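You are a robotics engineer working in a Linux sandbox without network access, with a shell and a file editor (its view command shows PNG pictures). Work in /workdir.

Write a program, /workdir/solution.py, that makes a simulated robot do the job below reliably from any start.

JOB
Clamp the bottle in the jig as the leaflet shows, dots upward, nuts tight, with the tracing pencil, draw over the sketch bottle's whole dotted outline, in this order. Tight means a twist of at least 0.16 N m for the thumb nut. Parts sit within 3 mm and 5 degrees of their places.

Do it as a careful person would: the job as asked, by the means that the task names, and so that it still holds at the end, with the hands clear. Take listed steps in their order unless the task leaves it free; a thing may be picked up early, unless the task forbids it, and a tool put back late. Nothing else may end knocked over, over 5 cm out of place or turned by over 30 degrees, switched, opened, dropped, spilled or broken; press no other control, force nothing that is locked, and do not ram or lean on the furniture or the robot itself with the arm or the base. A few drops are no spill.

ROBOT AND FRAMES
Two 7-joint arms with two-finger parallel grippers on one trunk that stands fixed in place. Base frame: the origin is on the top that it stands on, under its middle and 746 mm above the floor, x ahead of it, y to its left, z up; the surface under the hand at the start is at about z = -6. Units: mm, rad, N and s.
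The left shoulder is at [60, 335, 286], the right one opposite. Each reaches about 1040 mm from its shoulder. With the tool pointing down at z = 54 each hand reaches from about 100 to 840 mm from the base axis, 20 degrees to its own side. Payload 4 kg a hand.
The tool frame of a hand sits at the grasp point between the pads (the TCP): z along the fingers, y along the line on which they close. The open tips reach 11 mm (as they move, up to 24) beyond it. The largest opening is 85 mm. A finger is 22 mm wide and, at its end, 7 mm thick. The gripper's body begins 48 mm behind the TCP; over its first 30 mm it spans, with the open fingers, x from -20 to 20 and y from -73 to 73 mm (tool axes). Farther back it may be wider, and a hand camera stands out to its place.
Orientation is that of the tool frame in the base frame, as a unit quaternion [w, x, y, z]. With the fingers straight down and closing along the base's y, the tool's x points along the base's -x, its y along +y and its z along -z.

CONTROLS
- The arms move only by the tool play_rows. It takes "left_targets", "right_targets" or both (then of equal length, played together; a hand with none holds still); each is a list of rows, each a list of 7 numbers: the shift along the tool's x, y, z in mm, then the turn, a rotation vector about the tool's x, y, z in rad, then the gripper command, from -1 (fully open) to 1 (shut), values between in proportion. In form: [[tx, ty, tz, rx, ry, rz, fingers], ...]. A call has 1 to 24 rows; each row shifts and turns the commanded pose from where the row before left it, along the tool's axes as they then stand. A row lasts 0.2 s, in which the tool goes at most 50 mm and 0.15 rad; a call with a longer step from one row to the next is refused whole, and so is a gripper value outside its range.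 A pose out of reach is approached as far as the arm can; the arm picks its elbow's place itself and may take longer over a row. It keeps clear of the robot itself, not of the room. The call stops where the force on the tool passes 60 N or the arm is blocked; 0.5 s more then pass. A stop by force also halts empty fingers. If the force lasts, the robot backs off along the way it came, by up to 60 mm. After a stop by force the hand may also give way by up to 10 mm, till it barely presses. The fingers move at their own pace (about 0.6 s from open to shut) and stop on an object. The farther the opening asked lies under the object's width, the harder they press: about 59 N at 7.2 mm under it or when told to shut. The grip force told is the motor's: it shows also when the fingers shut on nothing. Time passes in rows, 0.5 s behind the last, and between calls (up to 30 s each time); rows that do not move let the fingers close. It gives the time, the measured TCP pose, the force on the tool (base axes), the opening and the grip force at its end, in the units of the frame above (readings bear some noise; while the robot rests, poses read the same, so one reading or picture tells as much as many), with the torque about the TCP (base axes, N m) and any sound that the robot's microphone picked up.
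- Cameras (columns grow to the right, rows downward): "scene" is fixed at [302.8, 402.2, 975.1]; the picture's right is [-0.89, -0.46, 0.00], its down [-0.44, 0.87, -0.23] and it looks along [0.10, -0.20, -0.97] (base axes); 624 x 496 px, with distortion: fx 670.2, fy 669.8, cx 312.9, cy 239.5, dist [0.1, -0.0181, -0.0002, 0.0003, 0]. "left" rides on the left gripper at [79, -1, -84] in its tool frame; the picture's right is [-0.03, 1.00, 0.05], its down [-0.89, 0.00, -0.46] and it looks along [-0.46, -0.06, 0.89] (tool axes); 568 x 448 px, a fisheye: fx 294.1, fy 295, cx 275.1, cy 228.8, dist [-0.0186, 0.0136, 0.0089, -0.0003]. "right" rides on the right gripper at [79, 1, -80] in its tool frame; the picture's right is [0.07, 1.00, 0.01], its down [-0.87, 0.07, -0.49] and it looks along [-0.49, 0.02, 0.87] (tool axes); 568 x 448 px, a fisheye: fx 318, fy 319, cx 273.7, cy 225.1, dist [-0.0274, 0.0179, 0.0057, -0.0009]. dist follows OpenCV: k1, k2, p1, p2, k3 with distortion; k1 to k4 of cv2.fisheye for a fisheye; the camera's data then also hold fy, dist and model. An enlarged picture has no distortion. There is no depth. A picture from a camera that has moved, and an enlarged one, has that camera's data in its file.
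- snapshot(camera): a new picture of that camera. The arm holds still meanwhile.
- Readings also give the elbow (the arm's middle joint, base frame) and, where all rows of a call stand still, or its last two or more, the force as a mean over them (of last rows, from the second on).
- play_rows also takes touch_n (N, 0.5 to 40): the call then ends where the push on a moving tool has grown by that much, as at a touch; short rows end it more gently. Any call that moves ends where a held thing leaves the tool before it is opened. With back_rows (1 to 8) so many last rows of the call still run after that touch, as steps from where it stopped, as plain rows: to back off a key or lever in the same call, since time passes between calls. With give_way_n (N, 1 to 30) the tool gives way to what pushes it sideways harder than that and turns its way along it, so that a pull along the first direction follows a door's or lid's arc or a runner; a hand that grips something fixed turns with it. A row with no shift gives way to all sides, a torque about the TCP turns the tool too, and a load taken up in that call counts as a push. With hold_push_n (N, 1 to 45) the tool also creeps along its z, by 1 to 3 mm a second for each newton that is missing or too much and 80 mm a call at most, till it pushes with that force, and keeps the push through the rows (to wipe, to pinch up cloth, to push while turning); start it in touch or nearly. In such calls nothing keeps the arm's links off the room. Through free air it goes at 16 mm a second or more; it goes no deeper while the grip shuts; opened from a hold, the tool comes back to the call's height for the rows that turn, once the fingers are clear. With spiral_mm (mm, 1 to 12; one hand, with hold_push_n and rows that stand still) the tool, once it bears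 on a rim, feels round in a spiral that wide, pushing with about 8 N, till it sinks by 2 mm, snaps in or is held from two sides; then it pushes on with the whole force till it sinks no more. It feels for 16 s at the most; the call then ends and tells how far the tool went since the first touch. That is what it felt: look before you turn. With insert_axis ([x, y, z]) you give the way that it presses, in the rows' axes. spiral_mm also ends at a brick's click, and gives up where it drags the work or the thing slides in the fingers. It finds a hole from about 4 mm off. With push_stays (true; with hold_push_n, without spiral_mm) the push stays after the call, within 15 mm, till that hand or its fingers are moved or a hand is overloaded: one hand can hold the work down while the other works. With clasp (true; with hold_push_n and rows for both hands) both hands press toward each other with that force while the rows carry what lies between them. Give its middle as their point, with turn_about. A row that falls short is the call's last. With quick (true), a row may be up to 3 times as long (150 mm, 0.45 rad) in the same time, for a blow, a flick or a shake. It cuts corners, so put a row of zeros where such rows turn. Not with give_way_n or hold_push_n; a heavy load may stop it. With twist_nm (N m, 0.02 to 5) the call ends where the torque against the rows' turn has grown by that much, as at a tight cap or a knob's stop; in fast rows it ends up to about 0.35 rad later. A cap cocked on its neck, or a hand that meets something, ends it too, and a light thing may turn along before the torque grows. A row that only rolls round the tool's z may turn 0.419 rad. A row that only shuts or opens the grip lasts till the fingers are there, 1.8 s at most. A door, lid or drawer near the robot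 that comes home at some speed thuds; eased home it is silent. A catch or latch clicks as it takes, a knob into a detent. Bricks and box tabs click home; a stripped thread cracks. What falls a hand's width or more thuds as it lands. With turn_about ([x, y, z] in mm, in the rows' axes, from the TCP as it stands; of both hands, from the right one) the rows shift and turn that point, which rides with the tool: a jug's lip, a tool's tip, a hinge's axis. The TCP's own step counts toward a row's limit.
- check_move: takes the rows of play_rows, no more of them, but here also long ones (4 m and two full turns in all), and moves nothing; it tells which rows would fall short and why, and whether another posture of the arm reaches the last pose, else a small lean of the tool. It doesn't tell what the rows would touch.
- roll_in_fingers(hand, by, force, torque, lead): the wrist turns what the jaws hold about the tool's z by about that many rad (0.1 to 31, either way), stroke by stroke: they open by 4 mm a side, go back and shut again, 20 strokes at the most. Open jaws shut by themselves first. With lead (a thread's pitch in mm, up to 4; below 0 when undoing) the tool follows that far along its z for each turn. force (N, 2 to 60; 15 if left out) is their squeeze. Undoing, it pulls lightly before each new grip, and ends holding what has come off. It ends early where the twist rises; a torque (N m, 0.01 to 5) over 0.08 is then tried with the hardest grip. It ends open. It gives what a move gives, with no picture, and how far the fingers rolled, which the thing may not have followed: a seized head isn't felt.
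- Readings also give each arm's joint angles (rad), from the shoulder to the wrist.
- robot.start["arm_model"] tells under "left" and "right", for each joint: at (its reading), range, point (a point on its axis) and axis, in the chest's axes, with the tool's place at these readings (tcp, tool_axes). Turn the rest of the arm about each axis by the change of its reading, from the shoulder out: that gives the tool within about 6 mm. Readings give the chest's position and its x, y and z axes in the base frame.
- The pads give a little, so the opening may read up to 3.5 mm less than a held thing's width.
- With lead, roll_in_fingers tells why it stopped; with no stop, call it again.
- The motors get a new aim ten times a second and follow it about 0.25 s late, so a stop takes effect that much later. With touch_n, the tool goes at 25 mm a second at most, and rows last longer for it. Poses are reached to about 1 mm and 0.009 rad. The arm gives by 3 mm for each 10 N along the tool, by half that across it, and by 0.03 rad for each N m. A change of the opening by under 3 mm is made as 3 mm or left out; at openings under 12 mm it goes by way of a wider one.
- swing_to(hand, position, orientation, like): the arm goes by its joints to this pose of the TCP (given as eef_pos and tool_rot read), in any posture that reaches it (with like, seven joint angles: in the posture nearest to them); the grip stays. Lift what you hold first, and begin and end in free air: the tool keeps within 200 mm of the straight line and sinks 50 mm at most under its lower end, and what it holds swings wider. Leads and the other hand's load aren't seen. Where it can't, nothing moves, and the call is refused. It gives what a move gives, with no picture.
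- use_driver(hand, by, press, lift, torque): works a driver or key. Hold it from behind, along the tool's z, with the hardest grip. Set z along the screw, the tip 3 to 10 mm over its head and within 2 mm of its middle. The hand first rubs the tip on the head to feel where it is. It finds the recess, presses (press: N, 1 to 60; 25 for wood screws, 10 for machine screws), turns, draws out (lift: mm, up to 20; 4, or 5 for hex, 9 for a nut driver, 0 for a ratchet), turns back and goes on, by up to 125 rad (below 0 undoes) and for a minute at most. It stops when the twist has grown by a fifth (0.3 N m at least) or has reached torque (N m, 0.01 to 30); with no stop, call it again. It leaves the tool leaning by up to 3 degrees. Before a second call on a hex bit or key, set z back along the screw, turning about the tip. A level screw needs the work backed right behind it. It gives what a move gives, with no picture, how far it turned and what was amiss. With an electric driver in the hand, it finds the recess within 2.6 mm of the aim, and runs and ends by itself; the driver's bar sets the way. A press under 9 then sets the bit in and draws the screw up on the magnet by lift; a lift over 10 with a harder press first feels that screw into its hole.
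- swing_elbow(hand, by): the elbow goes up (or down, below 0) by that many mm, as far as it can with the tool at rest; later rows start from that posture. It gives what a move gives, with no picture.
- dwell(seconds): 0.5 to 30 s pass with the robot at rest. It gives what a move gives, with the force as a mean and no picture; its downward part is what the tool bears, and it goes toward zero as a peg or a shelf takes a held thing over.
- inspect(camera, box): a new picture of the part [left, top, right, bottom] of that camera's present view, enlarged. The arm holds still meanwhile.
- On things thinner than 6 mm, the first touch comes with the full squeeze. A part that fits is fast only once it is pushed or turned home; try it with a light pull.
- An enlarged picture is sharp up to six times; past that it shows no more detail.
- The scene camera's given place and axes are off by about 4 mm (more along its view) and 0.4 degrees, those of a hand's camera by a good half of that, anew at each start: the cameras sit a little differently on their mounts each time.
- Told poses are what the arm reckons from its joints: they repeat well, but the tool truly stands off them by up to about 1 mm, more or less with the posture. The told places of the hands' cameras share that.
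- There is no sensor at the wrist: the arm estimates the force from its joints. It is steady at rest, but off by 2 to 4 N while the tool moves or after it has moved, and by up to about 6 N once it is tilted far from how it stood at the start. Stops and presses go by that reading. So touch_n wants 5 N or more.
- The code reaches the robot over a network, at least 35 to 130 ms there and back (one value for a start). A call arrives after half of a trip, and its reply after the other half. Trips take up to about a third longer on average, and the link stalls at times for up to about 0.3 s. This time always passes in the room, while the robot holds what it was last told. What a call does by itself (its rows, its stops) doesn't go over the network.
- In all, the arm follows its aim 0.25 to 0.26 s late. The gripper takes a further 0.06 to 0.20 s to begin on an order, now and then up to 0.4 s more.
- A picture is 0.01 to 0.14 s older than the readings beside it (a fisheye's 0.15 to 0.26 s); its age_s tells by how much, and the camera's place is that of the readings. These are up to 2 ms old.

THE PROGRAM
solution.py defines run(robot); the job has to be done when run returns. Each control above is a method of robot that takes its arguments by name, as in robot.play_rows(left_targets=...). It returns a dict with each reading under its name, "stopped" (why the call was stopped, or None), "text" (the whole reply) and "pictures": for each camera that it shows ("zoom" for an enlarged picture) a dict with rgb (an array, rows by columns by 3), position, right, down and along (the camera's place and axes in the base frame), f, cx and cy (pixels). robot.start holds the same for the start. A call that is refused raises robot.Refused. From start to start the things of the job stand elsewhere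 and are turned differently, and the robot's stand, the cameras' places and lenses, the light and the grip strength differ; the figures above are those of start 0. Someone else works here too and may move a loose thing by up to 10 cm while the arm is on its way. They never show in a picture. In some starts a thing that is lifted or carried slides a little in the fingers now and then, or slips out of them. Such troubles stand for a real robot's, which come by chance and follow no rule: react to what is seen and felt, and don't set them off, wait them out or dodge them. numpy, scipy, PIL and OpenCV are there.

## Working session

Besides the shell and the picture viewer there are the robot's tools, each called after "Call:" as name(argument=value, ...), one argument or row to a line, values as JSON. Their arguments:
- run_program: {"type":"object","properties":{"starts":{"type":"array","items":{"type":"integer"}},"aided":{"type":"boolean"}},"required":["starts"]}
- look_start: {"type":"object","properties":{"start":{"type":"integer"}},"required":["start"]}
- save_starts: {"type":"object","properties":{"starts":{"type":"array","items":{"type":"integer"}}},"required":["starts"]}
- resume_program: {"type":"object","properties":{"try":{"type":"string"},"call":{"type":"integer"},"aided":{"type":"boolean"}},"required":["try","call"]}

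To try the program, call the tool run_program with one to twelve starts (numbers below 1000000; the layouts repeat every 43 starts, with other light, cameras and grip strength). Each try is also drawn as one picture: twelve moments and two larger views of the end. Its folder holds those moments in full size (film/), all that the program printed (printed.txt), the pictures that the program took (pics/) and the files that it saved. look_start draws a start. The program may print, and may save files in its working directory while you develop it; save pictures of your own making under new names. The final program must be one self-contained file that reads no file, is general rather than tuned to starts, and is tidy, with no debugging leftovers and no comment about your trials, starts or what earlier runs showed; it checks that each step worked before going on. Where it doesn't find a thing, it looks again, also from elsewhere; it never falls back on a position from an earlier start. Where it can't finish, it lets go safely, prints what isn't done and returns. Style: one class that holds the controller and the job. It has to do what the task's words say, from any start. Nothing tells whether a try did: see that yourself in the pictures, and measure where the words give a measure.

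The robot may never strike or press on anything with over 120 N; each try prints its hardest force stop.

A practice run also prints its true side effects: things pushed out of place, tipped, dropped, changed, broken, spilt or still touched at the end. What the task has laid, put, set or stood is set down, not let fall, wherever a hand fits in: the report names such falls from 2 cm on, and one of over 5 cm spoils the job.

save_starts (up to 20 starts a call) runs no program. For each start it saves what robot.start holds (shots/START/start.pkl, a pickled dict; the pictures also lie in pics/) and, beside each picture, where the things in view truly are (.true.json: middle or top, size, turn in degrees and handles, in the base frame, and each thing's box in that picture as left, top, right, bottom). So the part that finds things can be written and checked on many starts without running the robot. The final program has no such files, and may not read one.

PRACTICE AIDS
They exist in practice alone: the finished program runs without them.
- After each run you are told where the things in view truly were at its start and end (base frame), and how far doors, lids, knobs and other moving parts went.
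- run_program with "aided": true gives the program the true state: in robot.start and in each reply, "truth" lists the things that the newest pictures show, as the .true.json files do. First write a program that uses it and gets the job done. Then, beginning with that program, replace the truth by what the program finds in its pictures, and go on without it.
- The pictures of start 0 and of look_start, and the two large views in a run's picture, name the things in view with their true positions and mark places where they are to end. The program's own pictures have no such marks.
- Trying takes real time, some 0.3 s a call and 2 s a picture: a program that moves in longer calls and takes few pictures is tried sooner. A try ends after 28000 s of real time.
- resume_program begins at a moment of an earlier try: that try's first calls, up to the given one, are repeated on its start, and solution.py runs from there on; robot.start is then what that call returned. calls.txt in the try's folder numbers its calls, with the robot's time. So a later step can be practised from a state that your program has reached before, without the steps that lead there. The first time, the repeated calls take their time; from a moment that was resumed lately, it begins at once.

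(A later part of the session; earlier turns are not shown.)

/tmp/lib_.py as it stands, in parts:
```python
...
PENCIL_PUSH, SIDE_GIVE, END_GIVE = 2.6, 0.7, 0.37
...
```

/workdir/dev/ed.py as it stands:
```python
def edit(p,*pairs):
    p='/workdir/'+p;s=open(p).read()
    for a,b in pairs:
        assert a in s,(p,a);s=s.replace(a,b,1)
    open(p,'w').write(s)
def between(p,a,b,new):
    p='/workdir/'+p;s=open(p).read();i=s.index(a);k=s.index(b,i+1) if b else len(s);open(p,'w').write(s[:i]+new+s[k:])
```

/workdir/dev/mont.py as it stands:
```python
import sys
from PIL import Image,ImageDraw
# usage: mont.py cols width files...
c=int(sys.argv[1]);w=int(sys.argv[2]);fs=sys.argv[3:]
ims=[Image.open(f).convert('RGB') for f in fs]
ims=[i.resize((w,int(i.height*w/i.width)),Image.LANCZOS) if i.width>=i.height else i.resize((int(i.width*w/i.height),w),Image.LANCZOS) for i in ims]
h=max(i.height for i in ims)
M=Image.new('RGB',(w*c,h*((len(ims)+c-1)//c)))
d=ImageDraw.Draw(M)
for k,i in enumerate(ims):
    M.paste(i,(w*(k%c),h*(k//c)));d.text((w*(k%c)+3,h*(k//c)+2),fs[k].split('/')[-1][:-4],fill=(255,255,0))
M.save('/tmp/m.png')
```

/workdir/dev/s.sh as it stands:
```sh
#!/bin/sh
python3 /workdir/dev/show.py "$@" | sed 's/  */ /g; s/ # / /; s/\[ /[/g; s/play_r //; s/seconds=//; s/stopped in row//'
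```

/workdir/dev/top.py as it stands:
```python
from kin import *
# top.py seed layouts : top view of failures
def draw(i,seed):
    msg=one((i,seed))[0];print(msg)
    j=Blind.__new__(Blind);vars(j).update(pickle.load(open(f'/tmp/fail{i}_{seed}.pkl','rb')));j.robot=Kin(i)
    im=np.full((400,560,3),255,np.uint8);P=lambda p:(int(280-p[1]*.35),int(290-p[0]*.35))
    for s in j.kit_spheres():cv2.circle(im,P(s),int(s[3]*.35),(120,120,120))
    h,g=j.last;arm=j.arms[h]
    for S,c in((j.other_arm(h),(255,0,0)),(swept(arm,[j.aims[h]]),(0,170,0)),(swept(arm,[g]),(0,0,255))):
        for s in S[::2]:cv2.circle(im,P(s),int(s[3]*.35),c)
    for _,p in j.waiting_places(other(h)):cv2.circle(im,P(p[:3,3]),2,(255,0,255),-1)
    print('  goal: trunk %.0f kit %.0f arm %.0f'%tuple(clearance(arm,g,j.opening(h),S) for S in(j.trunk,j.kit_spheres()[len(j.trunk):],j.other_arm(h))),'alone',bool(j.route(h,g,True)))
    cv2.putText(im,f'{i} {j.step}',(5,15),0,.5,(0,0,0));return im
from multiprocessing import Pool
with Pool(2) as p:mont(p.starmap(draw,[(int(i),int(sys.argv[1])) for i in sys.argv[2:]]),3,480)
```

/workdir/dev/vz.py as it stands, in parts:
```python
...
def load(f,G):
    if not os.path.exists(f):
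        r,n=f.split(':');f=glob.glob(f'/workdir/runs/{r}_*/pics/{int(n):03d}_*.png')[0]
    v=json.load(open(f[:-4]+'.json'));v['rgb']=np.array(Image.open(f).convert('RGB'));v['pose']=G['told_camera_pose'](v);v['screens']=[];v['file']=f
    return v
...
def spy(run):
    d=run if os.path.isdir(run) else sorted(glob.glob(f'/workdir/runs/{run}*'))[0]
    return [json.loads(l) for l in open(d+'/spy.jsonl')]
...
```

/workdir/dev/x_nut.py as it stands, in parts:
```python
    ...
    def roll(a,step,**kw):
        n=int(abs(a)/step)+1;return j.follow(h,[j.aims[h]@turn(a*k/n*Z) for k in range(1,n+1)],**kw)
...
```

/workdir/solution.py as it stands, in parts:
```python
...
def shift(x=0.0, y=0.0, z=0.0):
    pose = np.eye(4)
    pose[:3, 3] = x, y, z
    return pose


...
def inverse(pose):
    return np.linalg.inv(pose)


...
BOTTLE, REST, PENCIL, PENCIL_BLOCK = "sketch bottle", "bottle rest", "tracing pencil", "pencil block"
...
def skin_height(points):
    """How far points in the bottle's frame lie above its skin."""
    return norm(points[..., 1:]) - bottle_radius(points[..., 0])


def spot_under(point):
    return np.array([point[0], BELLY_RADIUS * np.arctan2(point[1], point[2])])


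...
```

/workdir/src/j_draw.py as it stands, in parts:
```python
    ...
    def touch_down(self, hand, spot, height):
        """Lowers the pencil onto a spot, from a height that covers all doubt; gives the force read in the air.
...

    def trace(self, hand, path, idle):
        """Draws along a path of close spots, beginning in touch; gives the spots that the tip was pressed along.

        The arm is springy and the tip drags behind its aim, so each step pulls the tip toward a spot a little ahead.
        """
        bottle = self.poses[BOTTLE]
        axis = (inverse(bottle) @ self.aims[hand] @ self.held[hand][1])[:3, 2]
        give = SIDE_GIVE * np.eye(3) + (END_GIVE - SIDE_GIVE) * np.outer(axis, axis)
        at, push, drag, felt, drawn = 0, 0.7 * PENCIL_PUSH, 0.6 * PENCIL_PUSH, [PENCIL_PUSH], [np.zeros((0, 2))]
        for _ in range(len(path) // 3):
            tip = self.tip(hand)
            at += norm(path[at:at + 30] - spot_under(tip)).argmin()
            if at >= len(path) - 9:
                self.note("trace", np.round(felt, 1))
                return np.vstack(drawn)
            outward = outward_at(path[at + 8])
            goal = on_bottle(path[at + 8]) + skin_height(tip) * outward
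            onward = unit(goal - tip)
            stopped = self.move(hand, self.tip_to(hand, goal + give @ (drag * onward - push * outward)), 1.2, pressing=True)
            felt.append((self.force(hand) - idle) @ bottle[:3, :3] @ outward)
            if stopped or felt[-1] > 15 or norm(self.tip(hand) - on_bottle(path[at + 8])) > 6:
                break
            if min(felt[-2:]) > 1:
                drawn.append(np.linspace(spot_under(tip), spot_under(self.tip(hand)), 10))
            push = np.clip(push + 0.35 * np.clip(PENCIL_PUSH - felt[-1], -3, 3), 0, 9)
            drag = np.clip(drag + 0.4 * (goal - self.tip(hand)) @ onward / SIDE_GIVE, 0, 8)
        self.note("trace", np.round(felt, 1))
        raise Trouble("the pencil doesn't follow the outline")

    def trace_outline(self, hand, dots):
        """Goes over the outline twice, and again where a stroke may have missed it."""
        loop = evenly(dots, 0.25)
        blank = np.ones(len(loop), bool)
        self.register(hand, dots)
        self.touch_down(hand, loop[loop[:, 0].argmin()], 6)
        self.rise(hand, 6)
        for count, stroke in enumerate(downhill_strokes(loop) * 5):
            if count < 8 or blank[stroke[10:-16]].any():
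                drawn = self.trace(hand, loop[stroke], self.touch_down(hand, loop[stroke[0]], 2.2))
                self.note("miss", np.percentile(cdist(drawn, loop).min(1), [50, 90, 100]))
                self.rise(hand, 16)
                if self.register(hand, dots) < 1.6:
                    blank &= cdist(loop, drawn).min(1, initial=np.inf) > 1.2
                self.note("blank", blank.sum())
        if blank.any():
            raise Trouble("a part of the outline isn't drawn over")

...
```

```bash
cd /workdir/dev; ./s.sh 038 -n | grep -v "skin\|sight\|^[0-9]* tip" | cut -c1-190; ls ../runs/038*/skin*; python3 mont.py 1 800 $(ls ../runs/038*/skin* | tail -1)
```

```text
9 bottle 44 2.3 -5.1
40 bottle 44 -0.3 0.9
40 plan tracing pencil 8.643179096420425 left 20
61 draw left 11.852159037017657 [-0.25 -0. -0.97] [0.34 0.59 -0.73] [-32.23 -7.32 106.71]
72 hold [0.4 -2.1 19.2] [0.35 0.55 -0.53]
76 register [-0.55 -0.48 0.03 -0.45 -0.5 0.06] [-0.11 -0.2 68.48] [-0.04 -0.15]
81 register [-1.85 0.48 -0.52 -1.84 0.48 -0.61] [-0.07 -0.2 68.48] [-0.08 -4.09]
83 helper [-1.05 1.51 18.6 ] [-31.55 -6. 105.98]
87 register [-0.3 0.29 -0.02 -0.29 0.29 -0.05] [-0.07 -0.2 68.48] [-0.28 -4.9 ]
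87 bottle in jig [1.78 -0.36 60.77]
89 helper [-1.45 3.37 16.8 ] [-31.52 -6.1 105.98]
93 register [0.29 -0.2 0.13 0.31 -0.21 0.15] [-0.07 -0.2 68.48] [-0.15 -4.89]
93 bottle in jig [1.65 -0.68 60.9 ]
95 helper [0.56 4.93 16.5 ] [-31.77 -6.36 105.98]
99 register [0.45 -0.18 0.06 0.52 -0.19 0.08] [-0.07 -0.2 68.48] [-0.08 -4.37]
99 bottle in jig [1.58 -0.91 60.94]
101 helper [-1.14 4.77 16.7 ] [-31.61 -6.63 105.98]
105 register [-0.08 0.35 -0.14 0.03 0.32 -0.2 ] [-0.07 -0.2 68.48] [-0.38 -3.96]
105 bottle in jig [1.88 -0.57 60.79]
107 helper [0.59 5.76 15.9 ] [-31.74 -7.47 105.98]
111 register [0.91 -0.54 0.28 0.91 -0.54 0.34] [-0.07 -0.2 68.48] [-0.07 -2.92]
111 bottle in jig [1.57 -1.11 61.04]
140 dry [-0.3 -0.5 -0.6 -0.8 -0.8 -0.6 0.1 0.9 1.4 1.6 1. 0.9 0.4 0.5 -0.1 0.2 -0.5 -1. -0.5 -0.3 0.3 -0.7 -0.4 -0.7 0.5 0.6]
170 dry [0. 0.4 0.7 0.7 1.1 0.9 0.1 0.5 0.8 0.6 1.2 0.5 1.4 1.7 1. -0. 0.1 0.2 -0.3 -0.4 -0.8 -0.2 -0.5 0.1 -0.1 -1. ]
192 dry [-0.9 -0.7 -1.1 -1.2 -0.9 -0.4 -0.3 -0.1 0.1 -0.5 0.3 0.2 1.2 1.2 0.6 0.4 0.5 0.7]
197 register [5.29 -0.84 -0.4 5.04 -0.78 -0.38] [-0.17 -0.12 68.48] [-0.32 9.97]
216 touch [-0.1 -0. 0.1 0.2 0.3 0.3 0.3 -0.2 -0.2 -0.2 -0.2 -0.2 -0.7 -0.7 0.8 1. 2.5 2.5] 0.6
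228 touch [-0.6 -0.3 -0.3 -0.3 -0.5 -0.5 0.8 0.1 2.4 2.2] 0.1
252 trace [2.6 1.5 2.4 2.1 3.9 2.9 2.9 2.4 2.2 2.4 3.2 3.9 3.4 2. 1.9 2.4 3. 2.1 1.7 2.3 3. 3.1 3.2 2.8 1.5]
252 miss [0.22 0.42 0.65]
257 register [0.08 -0.1 0.07 0.01 -0.09 -0.02] [-0.41 -0.03 69.16] [-0.12 10.45]
257 blank 400
269 touch [1.5 1.6 1.5 1.5 1.7 1.7 1.8 2.7 2.9 4.3 4.3] -0.4
297 trace [2.6 1.4 1.9 2. 1.3 1.2 1.6 2.6 2.6 3. 3.4 2.9 2.6 3.8 2.8 4.5 2.2 3.6 2.6 2.3 3.2 2.6 2.3 0.2 1.5 3.2 1.3 2. 2.5]
297 miss [0.17 0.43 0.74]
302 register [-0.08 0.45 0.27 -0.12 0.46 0.03] [0.05 0.24 68.82] [-0.15 10.16]
302 blank 210
314 touch [1.3 1.3 1.3 1.3 1.1 1.1 1. 1.5 1.4 3.5 3.5] -0.5
331 trace [2.6 3.1 3.2 3. -0.8 1.7 0.7 1.5 2. 1.8 1.7 2.9 4.2 3.4 1.9 2.1 3. 1.4]
331 miss [0.17 0.62 0.85]
336 register [-0.16 -0.33 -0.36 -0.23 -0.32 -0.45] [0.35 -0.03 68.31] [0.01 10.78]
336 blank 131
346 touch [0.3 0.7 0.7 0.7 0.6 0.6 0.5 3.3 3.5] 0.7
364 trace [2.6 1.3 1.7 2.6 2.4 3.1 2.5 2.1 2.9 2.3 5.4 3.7 1.2 0.7 5.5 2.8 4.6 1.3 2.5]
364 miss [0.3 0.86 1. ]
369 register [-0.27 -0.31 0.1 -0.2 -0.32 0.27] [0.07 -0.23 68.95] [0.06 10.31]
369 blank 34
381 touch [0.5 0.5 0.4 0.4 0.5 0.1 0.2 1.1 1.3 3. 2.9] -0.2
406 trace [2.6 0.3 1.2 0.9 1.8 3.8 2.6 3.6 2.3 3.1 2.3 2.4 3.5 4.1 2.9 2.8 2.7 2.2 1.7 3. 3.1 2.7 3.1 3. 2. 2.6]
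406 miss [0.29 0.48 0.65]
411 register [0.44 0.57 0.01 0.48 0.56 0.15] [0.29 -0.02 68.75] [-0.45 10.89]
411 blank 34
423 touch [1.6 1.4 1.3 1.3 0.9 0.9 1.6 1.6 1.6 3.5 3.6] -0.3
450 trace [2.6 1.4 1.3 1.6 1.6 1.5 1.9 4.1 2.1 3.8 3.1 2.6 2.2 3.3 3.9 4.7 3.2 3.6 3.7 2.4 2.5 0.1 4.1 3.4 3.3 2.6 2.7 2.5]
450 miss [0.17 0.49 0.96]
455 register [-0.39 0.4 -0.02 -0.43 0.41 -0.25] [0.51 0.12 68.49] [-0.5 10.4]
455 blank 34
465 touch [0.6 0.5 0.3 0.3 0.2 0.2 0.2 2.9 3. ] 0.4
482 trace [2.6 4.6 4.8 0.2 -0. 1.1 2.3 3.1 3.2 2.1 2.5 2.1 2.3 2. 3.5 3.9 3.4 0.6]
482 miss [0.23 0.58 0.93]
487 register [-0.09 -0.45 -0.03 -0.08 -0.45 -0.02] [0.38 -0.04 68.86] [-0.22 10.85]
487 blank 18
498 touch [0.8 0.8 0.8 0.9 0.9 0.4 0.4 2.2 2.6 2.8] -0.3
517 trace [2.6 1.9 2.4 2.2 2.5 2.1 2.9 1.2 1.8 2.9 3.4 3.2 3. 3.7 3.1 1.1 3. 5. 2.5 4. ]
517 miss [0.23 0.66 1.22]
522 register [-0.35 -0.55 0.08 -0.32 -0.55 0.23] [0.61 -0.27 68.59] [0.09 10.34]
522 blank 9
532 touch [1.6 1.6 1.3 1.3 1.2 1.4 1.5 3.4 3.5] -0.0
550 trace [2.6 3.6 3.9 4.4 -1.3 -0.4 0.1 2.7 1.5 3.2 1.6 2.7 2.2 2.1 1.7 1.6 2.4 2.3 1.7]
550 miss [0.21 0.47 0.59]
555 register [0.11 0.09 0.03 0.02 0.11 0.01] [0.79 -0.22 68.54] [0.05 10.86]
555 blank 9
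565 touch [0.8 1. 1.3 1.3 1.3 1. 1. 2.6 2.8] -0.2
583 trace [2.6 3.7 3.7 3.7 4.1 -0.7 -0.9 -1.3 1.9 3.9 1.6 3.5 2.3 2.1 2.8 3.1 2.1 2.3 2.9]
583 miss [0.14 0.48 0.7 ]
588 register [-0.02 0.51 -0.05 0.09 0.49 0.01] [1.06 -0.16 68.38] [-0.43 10.83]
588 blank 9
598 touch [0.3 0.3 0.6 0.6 0.6 0.9 0.9 3.4 3.8] -0.1
616 trace [2.6 3.7 4. -0.4 2.7 4.4 3.3 3.8 3.1 0.9 2.2 2.1 2.3 3.2 1.9 1.6 1.6 2.5 2.3]
616 miss [0.17 0.37 0.72]
621 register [-0.15 -0.38 -0.02 -0.23 -0.36 -0.02] [1.16 -0.17 68.3 ] [-0.02 10.79]
621 blank 6
626 TROUBLE a part of the outline isn't drawn over
659 bottle 44 -0.0 9.4
677 bottle 44 -0.5 -0.3
677 plan tracing pencil -3.8458520241213314 left 20
697 draw left -0.9416712253132786 [-0. -0.2 -0.98] [0.34 0.59 -0.73] [-32.23 -7.32 106.71]
713 hold [-0.6 -0.7 19.5] [0.37 -0.41 -1.01]
717 register [0.07 -0.04 -0.29 -0.01 -0.02 -0.33] [0.52 -0.28 68.39] [-0.36 -1.01]
722 register [-1.25 0.25 -0.24 -1.27 0.25 -0.31] [0.63 -0.27 68.39] [-0.36 -4.02]
724 helper [-0.18 3.14 17. ] [-32.43 -6.42 105.51]
728 register [-0.15 -0.01 0.03 -0.15 -0.01 0. ] [0.63 -0.27 68.39] [-0.3 -4.33]
728 bottle in jig [1.8 0.69 60.6 ]
730 helper [-0.06 4.49 17. ] [-32.39 -6.61 105.51]
734 register [0.23 0.16 -0.18 0.25 0.16 -0.14] [0.51 -0.26 68.39] [-0.49 -4.27]
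734 bottle in jig [1.99 0.42 60.43]
736 helper [-0.26 4.45 17. ] [-32.39 -6.61 105.51]
740 register [-0.17 0.01 0.46 -0.2 0.01 0.51] [0.52 -0.19 68.4 ] [-0.55 -4.2 ]
740 bottle in jig [2.05 0.59 60.89]
742 helper [-0.22 5.68 17.2 ] [-32.4 -7.03 105.51]
746 register [0.38 -0.09 0.08 0.49 -0.12 0.05] [0.52 -0.19 68.4 ] [-0.52 -3.42]
746 bottle in jig [2.02 0.55 60.95]
748 helper [-0.05 6.75 17. ] [-32.45 -7.75 105.81]
752 register [1.05 -0.27 0.01 1.01 -0.27 0.11] [0.52 -0.19 68.4 ] [-0.53 -2. ]
752 bottle in jig [2.03 0.08 60.92]
781 dry [0.4 0.3 0.5 -0.1 0.3 -0.6 -0.4 -0.1 -0.7 -0.9 -0.2 -0.1 -0.1 0.1 -0.1 -0.3 -1. -0.8 -0.7 -0.3 -0.3 -0.6 -0.2 -0.1 0.2 -0.1]
811 dry [0.1 0.2 0.7 0.5 0.6 0.8 0.2 -0.2 -0.1 0.4 0.6 0.6 0.5 0.5 -0.1 -0.1 -0.1 0. 0.6 0.7 0.7 0.7 0.9 1.1 0.8 0.8]
833 dry [-1.3 -0.7 -1.2 -1.3 -1.2 -0.9 -0.6 -1.3 -1.7 -1.9 -1.2 -0.9 -1. -0.8 0.1 -0.2 -1. -0.6]
838 register [5.1 -0.86 -0.61 4.97 -0.83 -0.57] [0.51 -0.26 68.39] [-0.72 10.44]
857 touch [1.6 1. 1.1 1.2 0.8 0.9 1. 0.9 1.1 0.9 0.9 0.9 0.9 0.9 1.4 1.3 3.9 4.1] 0.2
867 touch [0.8 0.7 0.9 1. 1.1 1. 2.6 2.6] -0.1
895 trace [2.6 2.8 2.4 2.2 2.1 4.5 1.9 2.3 3.6 2.5 1.7 2.7 2.1 1.9 2.1 2.5 1.7 2.2 2.8 1.4 2.1 2.8 2.5 3.4 3.6 2.4 2.1 2.3 3.3]
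895 miss [0.45 0.78 1.14]
900 register [-0.64 0.3 0.11 -0.6 0.29 -0. ] [-0. -0.21 68.63] [-0.66 11.2 ]
900 blank 387
909 touch [0.9 1.1 1. 1. 1.2 1.2 3.3 3.5] -0.2
934 trace [2.6 1.7 3.3 2.2 4.1 1.1 1.8 2.7 2.3 2.4 3.4 2.6 3.4 3.4 2.3 3. 3.2 3.5 3.5 2.9 1.3 2. 1.5 1.8 3. 2.1]
934 miss [0.19 0.45 0.66]
939 register [-0.49 0.3 0.2 -0.44 0.29 0.17] [-0.23 -0.18 68.31] [-0.68 10.65]
939 blank 205
949 touch [2.1 2.1 2.3 2.2 2.3 2.2 2.2 4.3 4.5] -0.4
971 trace [2.6 2.5 1. 1.4 2. 2.6 1.4 3.7 3.1 0.9 2.3 3.1 3.3 2.4 2.4 2.3 2. 3.5 3.6 3.7 2.6 2.5 3. ]
971 miss [0.22 0.51 0.63]
976 register [0.44 -1.03 -0.06 0.49 -1.04 -0.19] [-0.26 0.13 67.89] [0.13 13.51]
976 blank 115
987 touch [1.5 1.4 1.4 1.4 1.4 1.2 1.2 1.2 3.3 3.4] -0.2
1005 trace [2.6 3.4 2.9 2. 3.5 3.1 3.3 2.8 3.1 3.9 3.1 2.6 3.5 -0.3 0.7 2.6 2.9 2.9 4.1]
1005 miss [0.21 0.44 0.73]
1010 register [-0.91 0.65 -0.23 -1.02 0.68 -0.1 ] [0.07 0.01 67.65] [-0.37 10.57]
1010 blank 33
1019 touch [1.1 1.2 1.5 1.5 2.7 2. 4.3 4.3] 0.4
1047 trace [2.6 2.6 -0.8 1.6 3.3 3.4 1.8 3.1 2.3 2.8 3. 3. 2.4 3.4 2.9 2.4 2.4 3.4 3.3 2.5 0.3 3.3 2.5 3.7 3.5 3.4 2.7 2.7 3.3]
1047 miss [0.39 0.85 1.04]
1052 register [0.42 0.64 -0.03 0.44 0.64 0.08] [-0.89 -0.19 68.16] [-0.61 12.35]
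1052 blank 33
1063 touch [1.6 1.6 1.2 1.2 1.1 1.6 1.7 1.7 3.2 3.2] -0.4
1089 trace [2.6 2.7 1.9 1.1 2. 2.4 1.9 2.6 2.7 3.1 3.7 2.2 2.7 2.3 1.4 2.1 2.6 3.2 3.6 2.9 3.4 2.9 3. 2.6 3. 3.2 1.8]
1089 miss [0.24 0.47 0.85]
1094 register [-0.86 0.77 -0.07 -0.88 0.78 -0.06] [-1.09 -0.37 67.52] [-0.78 10.8 ]
1094 blank 27
1104 touch [1.7 1.5 1.7 1.7 1.9 1.8 1.8 4.2 4.2] 0.0
1123 trace [2.6 -0.7 3.4 2.8 3.6 0.5 2.7 2.7 1.9 3.1 3.4 3.3 2.6 2.8 2.5 2.4 4.3 4.3 2.7 2.8]
1123 miss [0.3 0.84 1.06]
1128 register [0.29 -0.62 0.05 0.4 -0.65 -0.13] [-1.49 -0.16 67.53] [-0.15 13.35]
1128 blank 17
1139 touch [1.7 1.7 1.7 1.7 1.8 1.7 1.9 1.9 4. 4.1] -0.2
1157 trace [2.6 0.9 2.7 2.5 1.8 2.3 2.2 1.4 2.6 2.5 2.7 4.5 5.8 0.7 3.3 1.9 2.3 5. 2.6]
1157 miss [0.19 0.38 0.66]
1162 register [-1.27 0.21 0.02 -1.35 0.22 0.1 ] [-1.34 -0.03 67.14] [-0.21 10.92]
1162 blank 7
1174 touch [2.2 2.2 2.2 2.3 1.5 1.5 3.5 3.6 3.8 6.7 6.6] -0.0
1192 trace [2.6 2.1 1. 1.4 1.4 2.7 1.6 2.3 2.7 2.7 4.3 3.5 4. 2.8 2.5 5.5 3.5 1.8 1.8]
1192 miss [0.26 0.51 1.22]
1197 register [-0.74 0.18 0. -0.62 0.15 -0.2 ] [-1.64 0.06 67.07] [-0.05 10.73]
1197 blank 0
1203 saved drawn.pkl
1238 bottle 43 0.3 10.0
../runs/038_start216/skin2.png
../runs/038_start216/skin3.png
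../runs/038_start216/skin4.png
../runs/038_start216/skin5.png
../runs/038_start216/skin6.png
```

View /tmp/m.png

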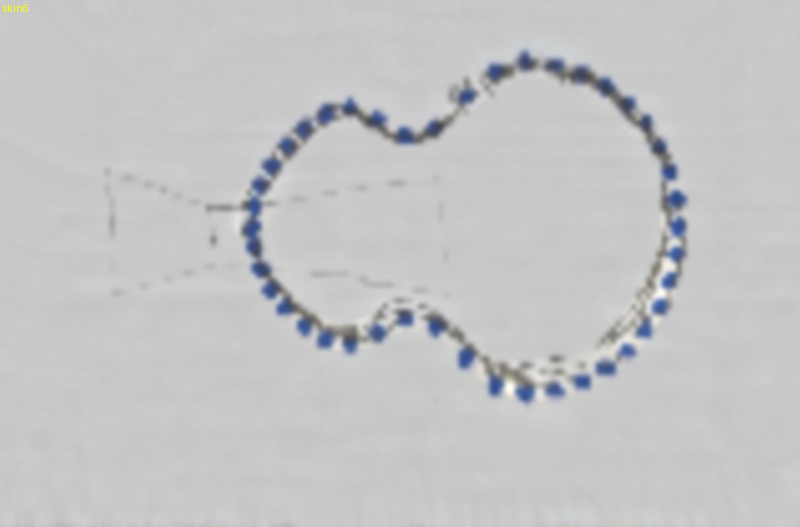

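```bash
cd /workdir/dev && export OMP_NUM_THREADS=1 && tail -1 ../runs/038*/spy.jsonl | cut -c1-60; grep -o '"real": [0-9.]*' ../runs/038*/spy.jsonl | tail -1; ls -l --time-style=full-iso ../solution.py /tmp/kin0.txt ../runs/038*/skin2.png ../runs/038*/film.png | awk '{print $7,$9}'; python3 - <<'EOF'
from offplan import *
st=pickle.load(open('/workdir/runs/038_start216/drawn.pkl','rb'));L=spy('038')
for a,b in((1020,1047),(1064,1089),(1105,1123),(1140,1157),(1175,1192)):
    o=[]
    for e in L:
        if a<=e['n']<=b and e.get('call')=='play_rows':
            r=e['r'];T=shift(*r['left_eef_pos']);T[:3,:3]=Rotation.from_quat(np.roll(r['left_tool_rot'],-1)).as_matrix()
            p=(inverse(st['poses'][BOTTLE])@T@st['held']['left'][1])[:3,3];o.append('%.0f,%.0f:%.1f'%(*spot_under(p),skin_height(p)))
    print(*o[::2])
print((inverse(st['poses'][BOTTLE])@T)[:3,:3])
EOF
cut -c1-250 /tmp/kin0.txt | awk 'length>62'
```

```text
{"n": 1238, "note": "bottle 43 0.3 10.0"}
"real": 3511.0
00:00:00.000000000 ../runs/038_start216/film.png
07:03:16.483802472 ../runs/038_start216/skin2.png
06:24:20.036101934 ../solution.py
06:32:03.819734028 /tmp/kin0.txt
5,0:1.6 5,-5:1.3 6,-7:1.8 9,-10:1.8 11,-13:2.1 13,-13:2.2 20,-14:2.2 23,-12:1.9 27,-12:1.9 28,-13:2.0 32,-17:1.7 36,-19:2.0 38,-19:1.7 39,-20:1.5
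6,-2:1.0 7,3:0.8 8,5:0.5 10,8:1.0 13,10:0.8 16,12:1.2 21,11:1.1 25,9:1.0 27,9:1.0 29,10:1.0 32,13:1.1 35,17:1.0 40,18:0.8
58,-1:0.6 58,-4:0.6 57,-9:0.8 55,-11:0.9 53,-15:0.8 49,-18:0.7 47,-19:0.8 44,-19:0.7 43,-20:0.7 38,-19:0.7
58,-1:0.6 57,2:0.7 56,6:0.7 54,10:0.6 52,12:0.7 50,14:0.7 46,17:0.9 42,17:1.0 38,18:0.9
57,-2:0.5 57,2:0.5 57,5:0.5 56,8:0.6 54,12:0.3 52,14:0.5 50,16:0.9 46,19:1.0 39,20:0.9
[[ 0.49  0.87  0.01]
 [ 0.81 -0.46 -0.38]
 [-0.33  0.19 -0.93]]
0/0 sim 422 cpu 17 r27/9/B r27/9/B l10 worst (-14, 'tracing the ', 'arm', 'draw>travel>travel>drive') [tracicing the outline: ar way for the left hand] [putti the pencil back: ar way for the left hand]*8 FAIL
1/0 sim 477 cpu 40 r23/9/B r23/9/B l2 worst -6 REACH(fitti the belly chock roll)*2
2/0 sim 515 cpu 25 l-2/5/P r23/9/B r3 worst (-15, 'tracing the ', 'arm', 'attempt>draw>trace_outline>move') 
3/0 sim 473 cpu 19 l23/9/B l27/9/B l9 worst (-11, 'tightening t', 'arm', 'screw>__exit__>holding_down>move') [tracicing the outline: ar way for the left hand]
4/0 sim 188 cpu 37  worst 31 relay first thumb nut -inf*8 [fitti first thumb nut: no room]*8 FAIL
5/0 sim 494 cpu 20 l27/9/B l21/9/B r4 worst (-17, 'tightening t', 'arm', 'worker>one>attempt>screw') relay clamp bar -7 relay clamp bar 5 [fitting the clamp bar: ar way for the left hand] relay clamp bar -1
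6/0 sim 473 cpu 31 r26/9/B r20/9/B l10 worst -7 REACH(fittihe sketch bottle roll)*11
9/0 sim 464 cpu 22 r22/9/B r27/9/B r4 worst (-11, 'tightening t', 'arm', 'screw>__exit__>holding_down>move') 
10/0 sim 432 cpu 18 r28/9/B r23/9/B r4 worst 0 [fitti the belly chock: r way for the right hand]
12/0 sim 457 cpu 13 r-12/3/B r25/9/B l2 worst (-18, 'tightening t', 'arm', 'one>attempt>screw>move') 
13/0 sim 494 cpu 19 l28/9/B l27/9/B r12 worst 4 relay clamp bar 3 relay clamp bar 30 [fitting the clamp bar: r way for the right hand]
15/0 sim 324 cpu 10 r-17/5/P worst 0 [tightsecond thumb nut: urn the second thumb nut]*8 FAIL
17/0 sim 559 cpu 57 l22/9/B r18/9/B r4 worst -1 relay clamp bar 16 relay clamp bar 30 [fittisecond thumb nut: ar way for the left hand] [tracicing the outline: r way for the right hand]*4 [putti the pencil back: r way for the right hand]
20/0 sim 534 cpu 24 l24/9/B l16/9/B r28/9/B r28/9/B l9 worst 0 [fitti the belly chock: ar way for the left hand] [tight first thumb nut: e jig can't be held down]*2
21/0 sim 488 cpu 20 r23/9/B r23/9/B l5 worst -6 [fitti the belly chock: r way for the right hand]
23/0 sim 501 cpu 21 l17/9/B l23/9/B l9 worst 6 [fitting the clamp bar: r way for the right hand]*3
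27/0 sim 420 cpu 12 l27/9/B l12/5/B r12 worst (-11, 'tightening t', 'arm', 'attempt>screw>tighten>move') 
28/0 sim 434 cpu 11 r13/5/B r28/9/B l7 worst (-11, 'tightening t', 'arm', 'screw>__enter__>holding_down>move') 
29/0 sim 460 cpu 25 r18/9/B r21/9/B l23/9/B l-4 worst -6 REACH(fittig the neck chock roll) [tightsecond thumb nut: e jig can't be held down] [tracicing the outline: r way for the right hand]
30/0 sim 710 cpu 57 l-12/3/B r6/9/B r4 r-7 r-19 l-6 worst -5 [tracicing the outline: e jig can't be held down]*3
31/0 sim 305 cpu 18 r-25/5/P worst -1 [fittihe sketch bottle: ar way for the left hand] [fitting the clamp bar: r way for the right hand]*3 [tightsecond thumb nut: urn the second thumb nut]*8 FAIL
32/0 sim 494 cpu 29 l22/9/B r25/9/B r4 worst -6 [fitti the belly chock: r way for the right hand]
33/0 sim 438 cpu 21 l27/9/B l27/9/B r12 worst (-11, 'tightening t', 'arm', 'screw>__enter__>holding_down>move') 
34/0 sim 443 cpu 11 l23/9/B l23/9/B r7 worst 6 [fitti the belly chock: ar way for the left hand]
35/0 sim 429 cpu 21 r28/9/B r28/9/B l16 worst 2 [fitti first thumb nut: ar way for the left hand]
37/0 sim 436 cpu 21 l26/9/B r28/9/B r28/9/B r16 worst (-11, 'tightening t', 'arm', 'screw>__exit__>holding_down>move') [tight first thumb nut: e jig can't be held down]
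41/0 sim 535 cpu 33 l23/9/B l23/9/B l-1 r2 worst 7 [tracicing the outline: e jig can't be held down]
```

```bash
cd /workdir/dev && export OMP_NUM_THREADS=1
python3 - <<'EOF'
from ed import *
edit('src/j_draw.py',('def trace(self, hand, path, idle):','def trace(self, hand, path, idle, wanted):'),
('0.7 * PENCIL_PUSH, 0.6 * PENCIL_PUSH, [PENCIL_PUSH]','0.8 * wanted, 0.6 * wanted, [wanted]'),
('if min(felt[-2:]) > 1:','if np.mean(felt[-2:]) > 1:'),('np.clip(PENCIL_PUSH - felt[-1]','np.clip(wanted - felt[-1]'),
('''                drawn = self.trace(hand, loop[stroke], self.touch_down(hand, loop[stroke[0]], 2.2))
''','''                spread = [1, 1.02 + 0.04 * (count // 4 % 2)]
                idle = self.touch_down(hand, loop[stroke[0]], 2.0)
                drawn = self.trace(hand, loop[stroke] * spread, idle, PENCIL_PUSH + (count >= 8)) / spread
'''),('initial=np.inf) > 1.2','initial=np.inf) > 1.5'),
('"""Goes over the outline twice, and again where a stroke may have missed it."""','''"""Goes over the outline twice, and again where a stroke may have missed it.

        On the bottle's sides the round tip bears with its inner flank, so the strokes are spread a little.
        """'''))
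EOF
timeout 500 python3 top.py 0 0 4 15 31 20 30 | cut -c1-120
```

```text
4/0 sim 188 cpu 35  worst 31 relay first thumb nut -inf*8 [fitti first thumb nut: no room]*8 FAIL
  goal: trunk 42 kit 80 arm 80 alone True
20/0 sim 534 cpu 21 l24/9/B l16/9/B r28/9/B r28/9/B l9 worst 0 [fitti the belly chock: ar way for the left hand] [tight 
  goal: trunk -9 kit 37 arm -2 alone False
0/0 sim 422 cpu 17 r27/9/B r27/9/B l10 worst (-14, 'tracing the ', 'arm', 'draw>travel>travel>drive') [tracicing the out
  goal: trunk 42 kit 18 arm -15 alone True
15/0 sim 324 cpu 9 r-17/5/P worst 0 [tightsecond thumb nut: urn the second thumb nut]*8 FAIL
  goal: trunk 3 kit 3 arm 31 alone True
31/0 sim 305 cpu 17 r-25/5/P worst -1 [fittihe sketch bottle: ar way for the left hand] [fitting the clamp bar: r way fo
  goal: trunk -10 kit 42 arm -32 alone False
30/0 sim 710 cpu 53 l-12/3/B r6/9/B r4 r-7 r-19 l-6 worst -5 [tracicing the outline: e jig can't be held down]*3
  goal: trunk 25 kit 3 arm 17 alone True
```

View /tmp/m.png

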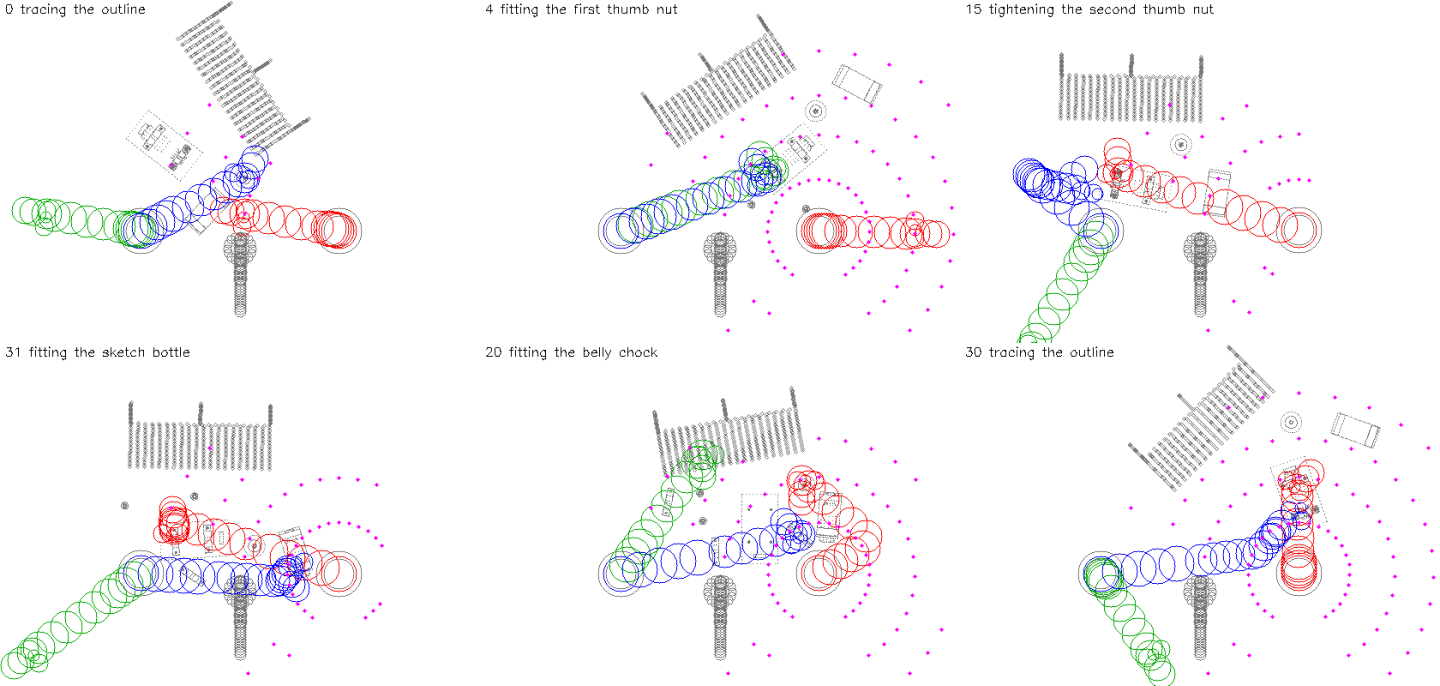

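```bash
cd /workdir && wc -l src/* && cat build.sh && cat src/a_geometry.py src/b_shapes.py
```

```text
   142 src/a_geometry.py
   308 src/b_shapes.py
   140 src/c_fit.py
   128 src/d0_spot.py
   120 src/d1_dots.py
   189 src/e_arm.py
   138 src/f_robot.py
   294 src/g_plan.py
   114 src/h_look.py
   108 src/h_search.py
   266 src/i_job.py
   235 src/j_draw.py
    69 src/k_steps.py
     4 src/z_run.py
  2255 totalcat: build.sh: No such file or directory
```

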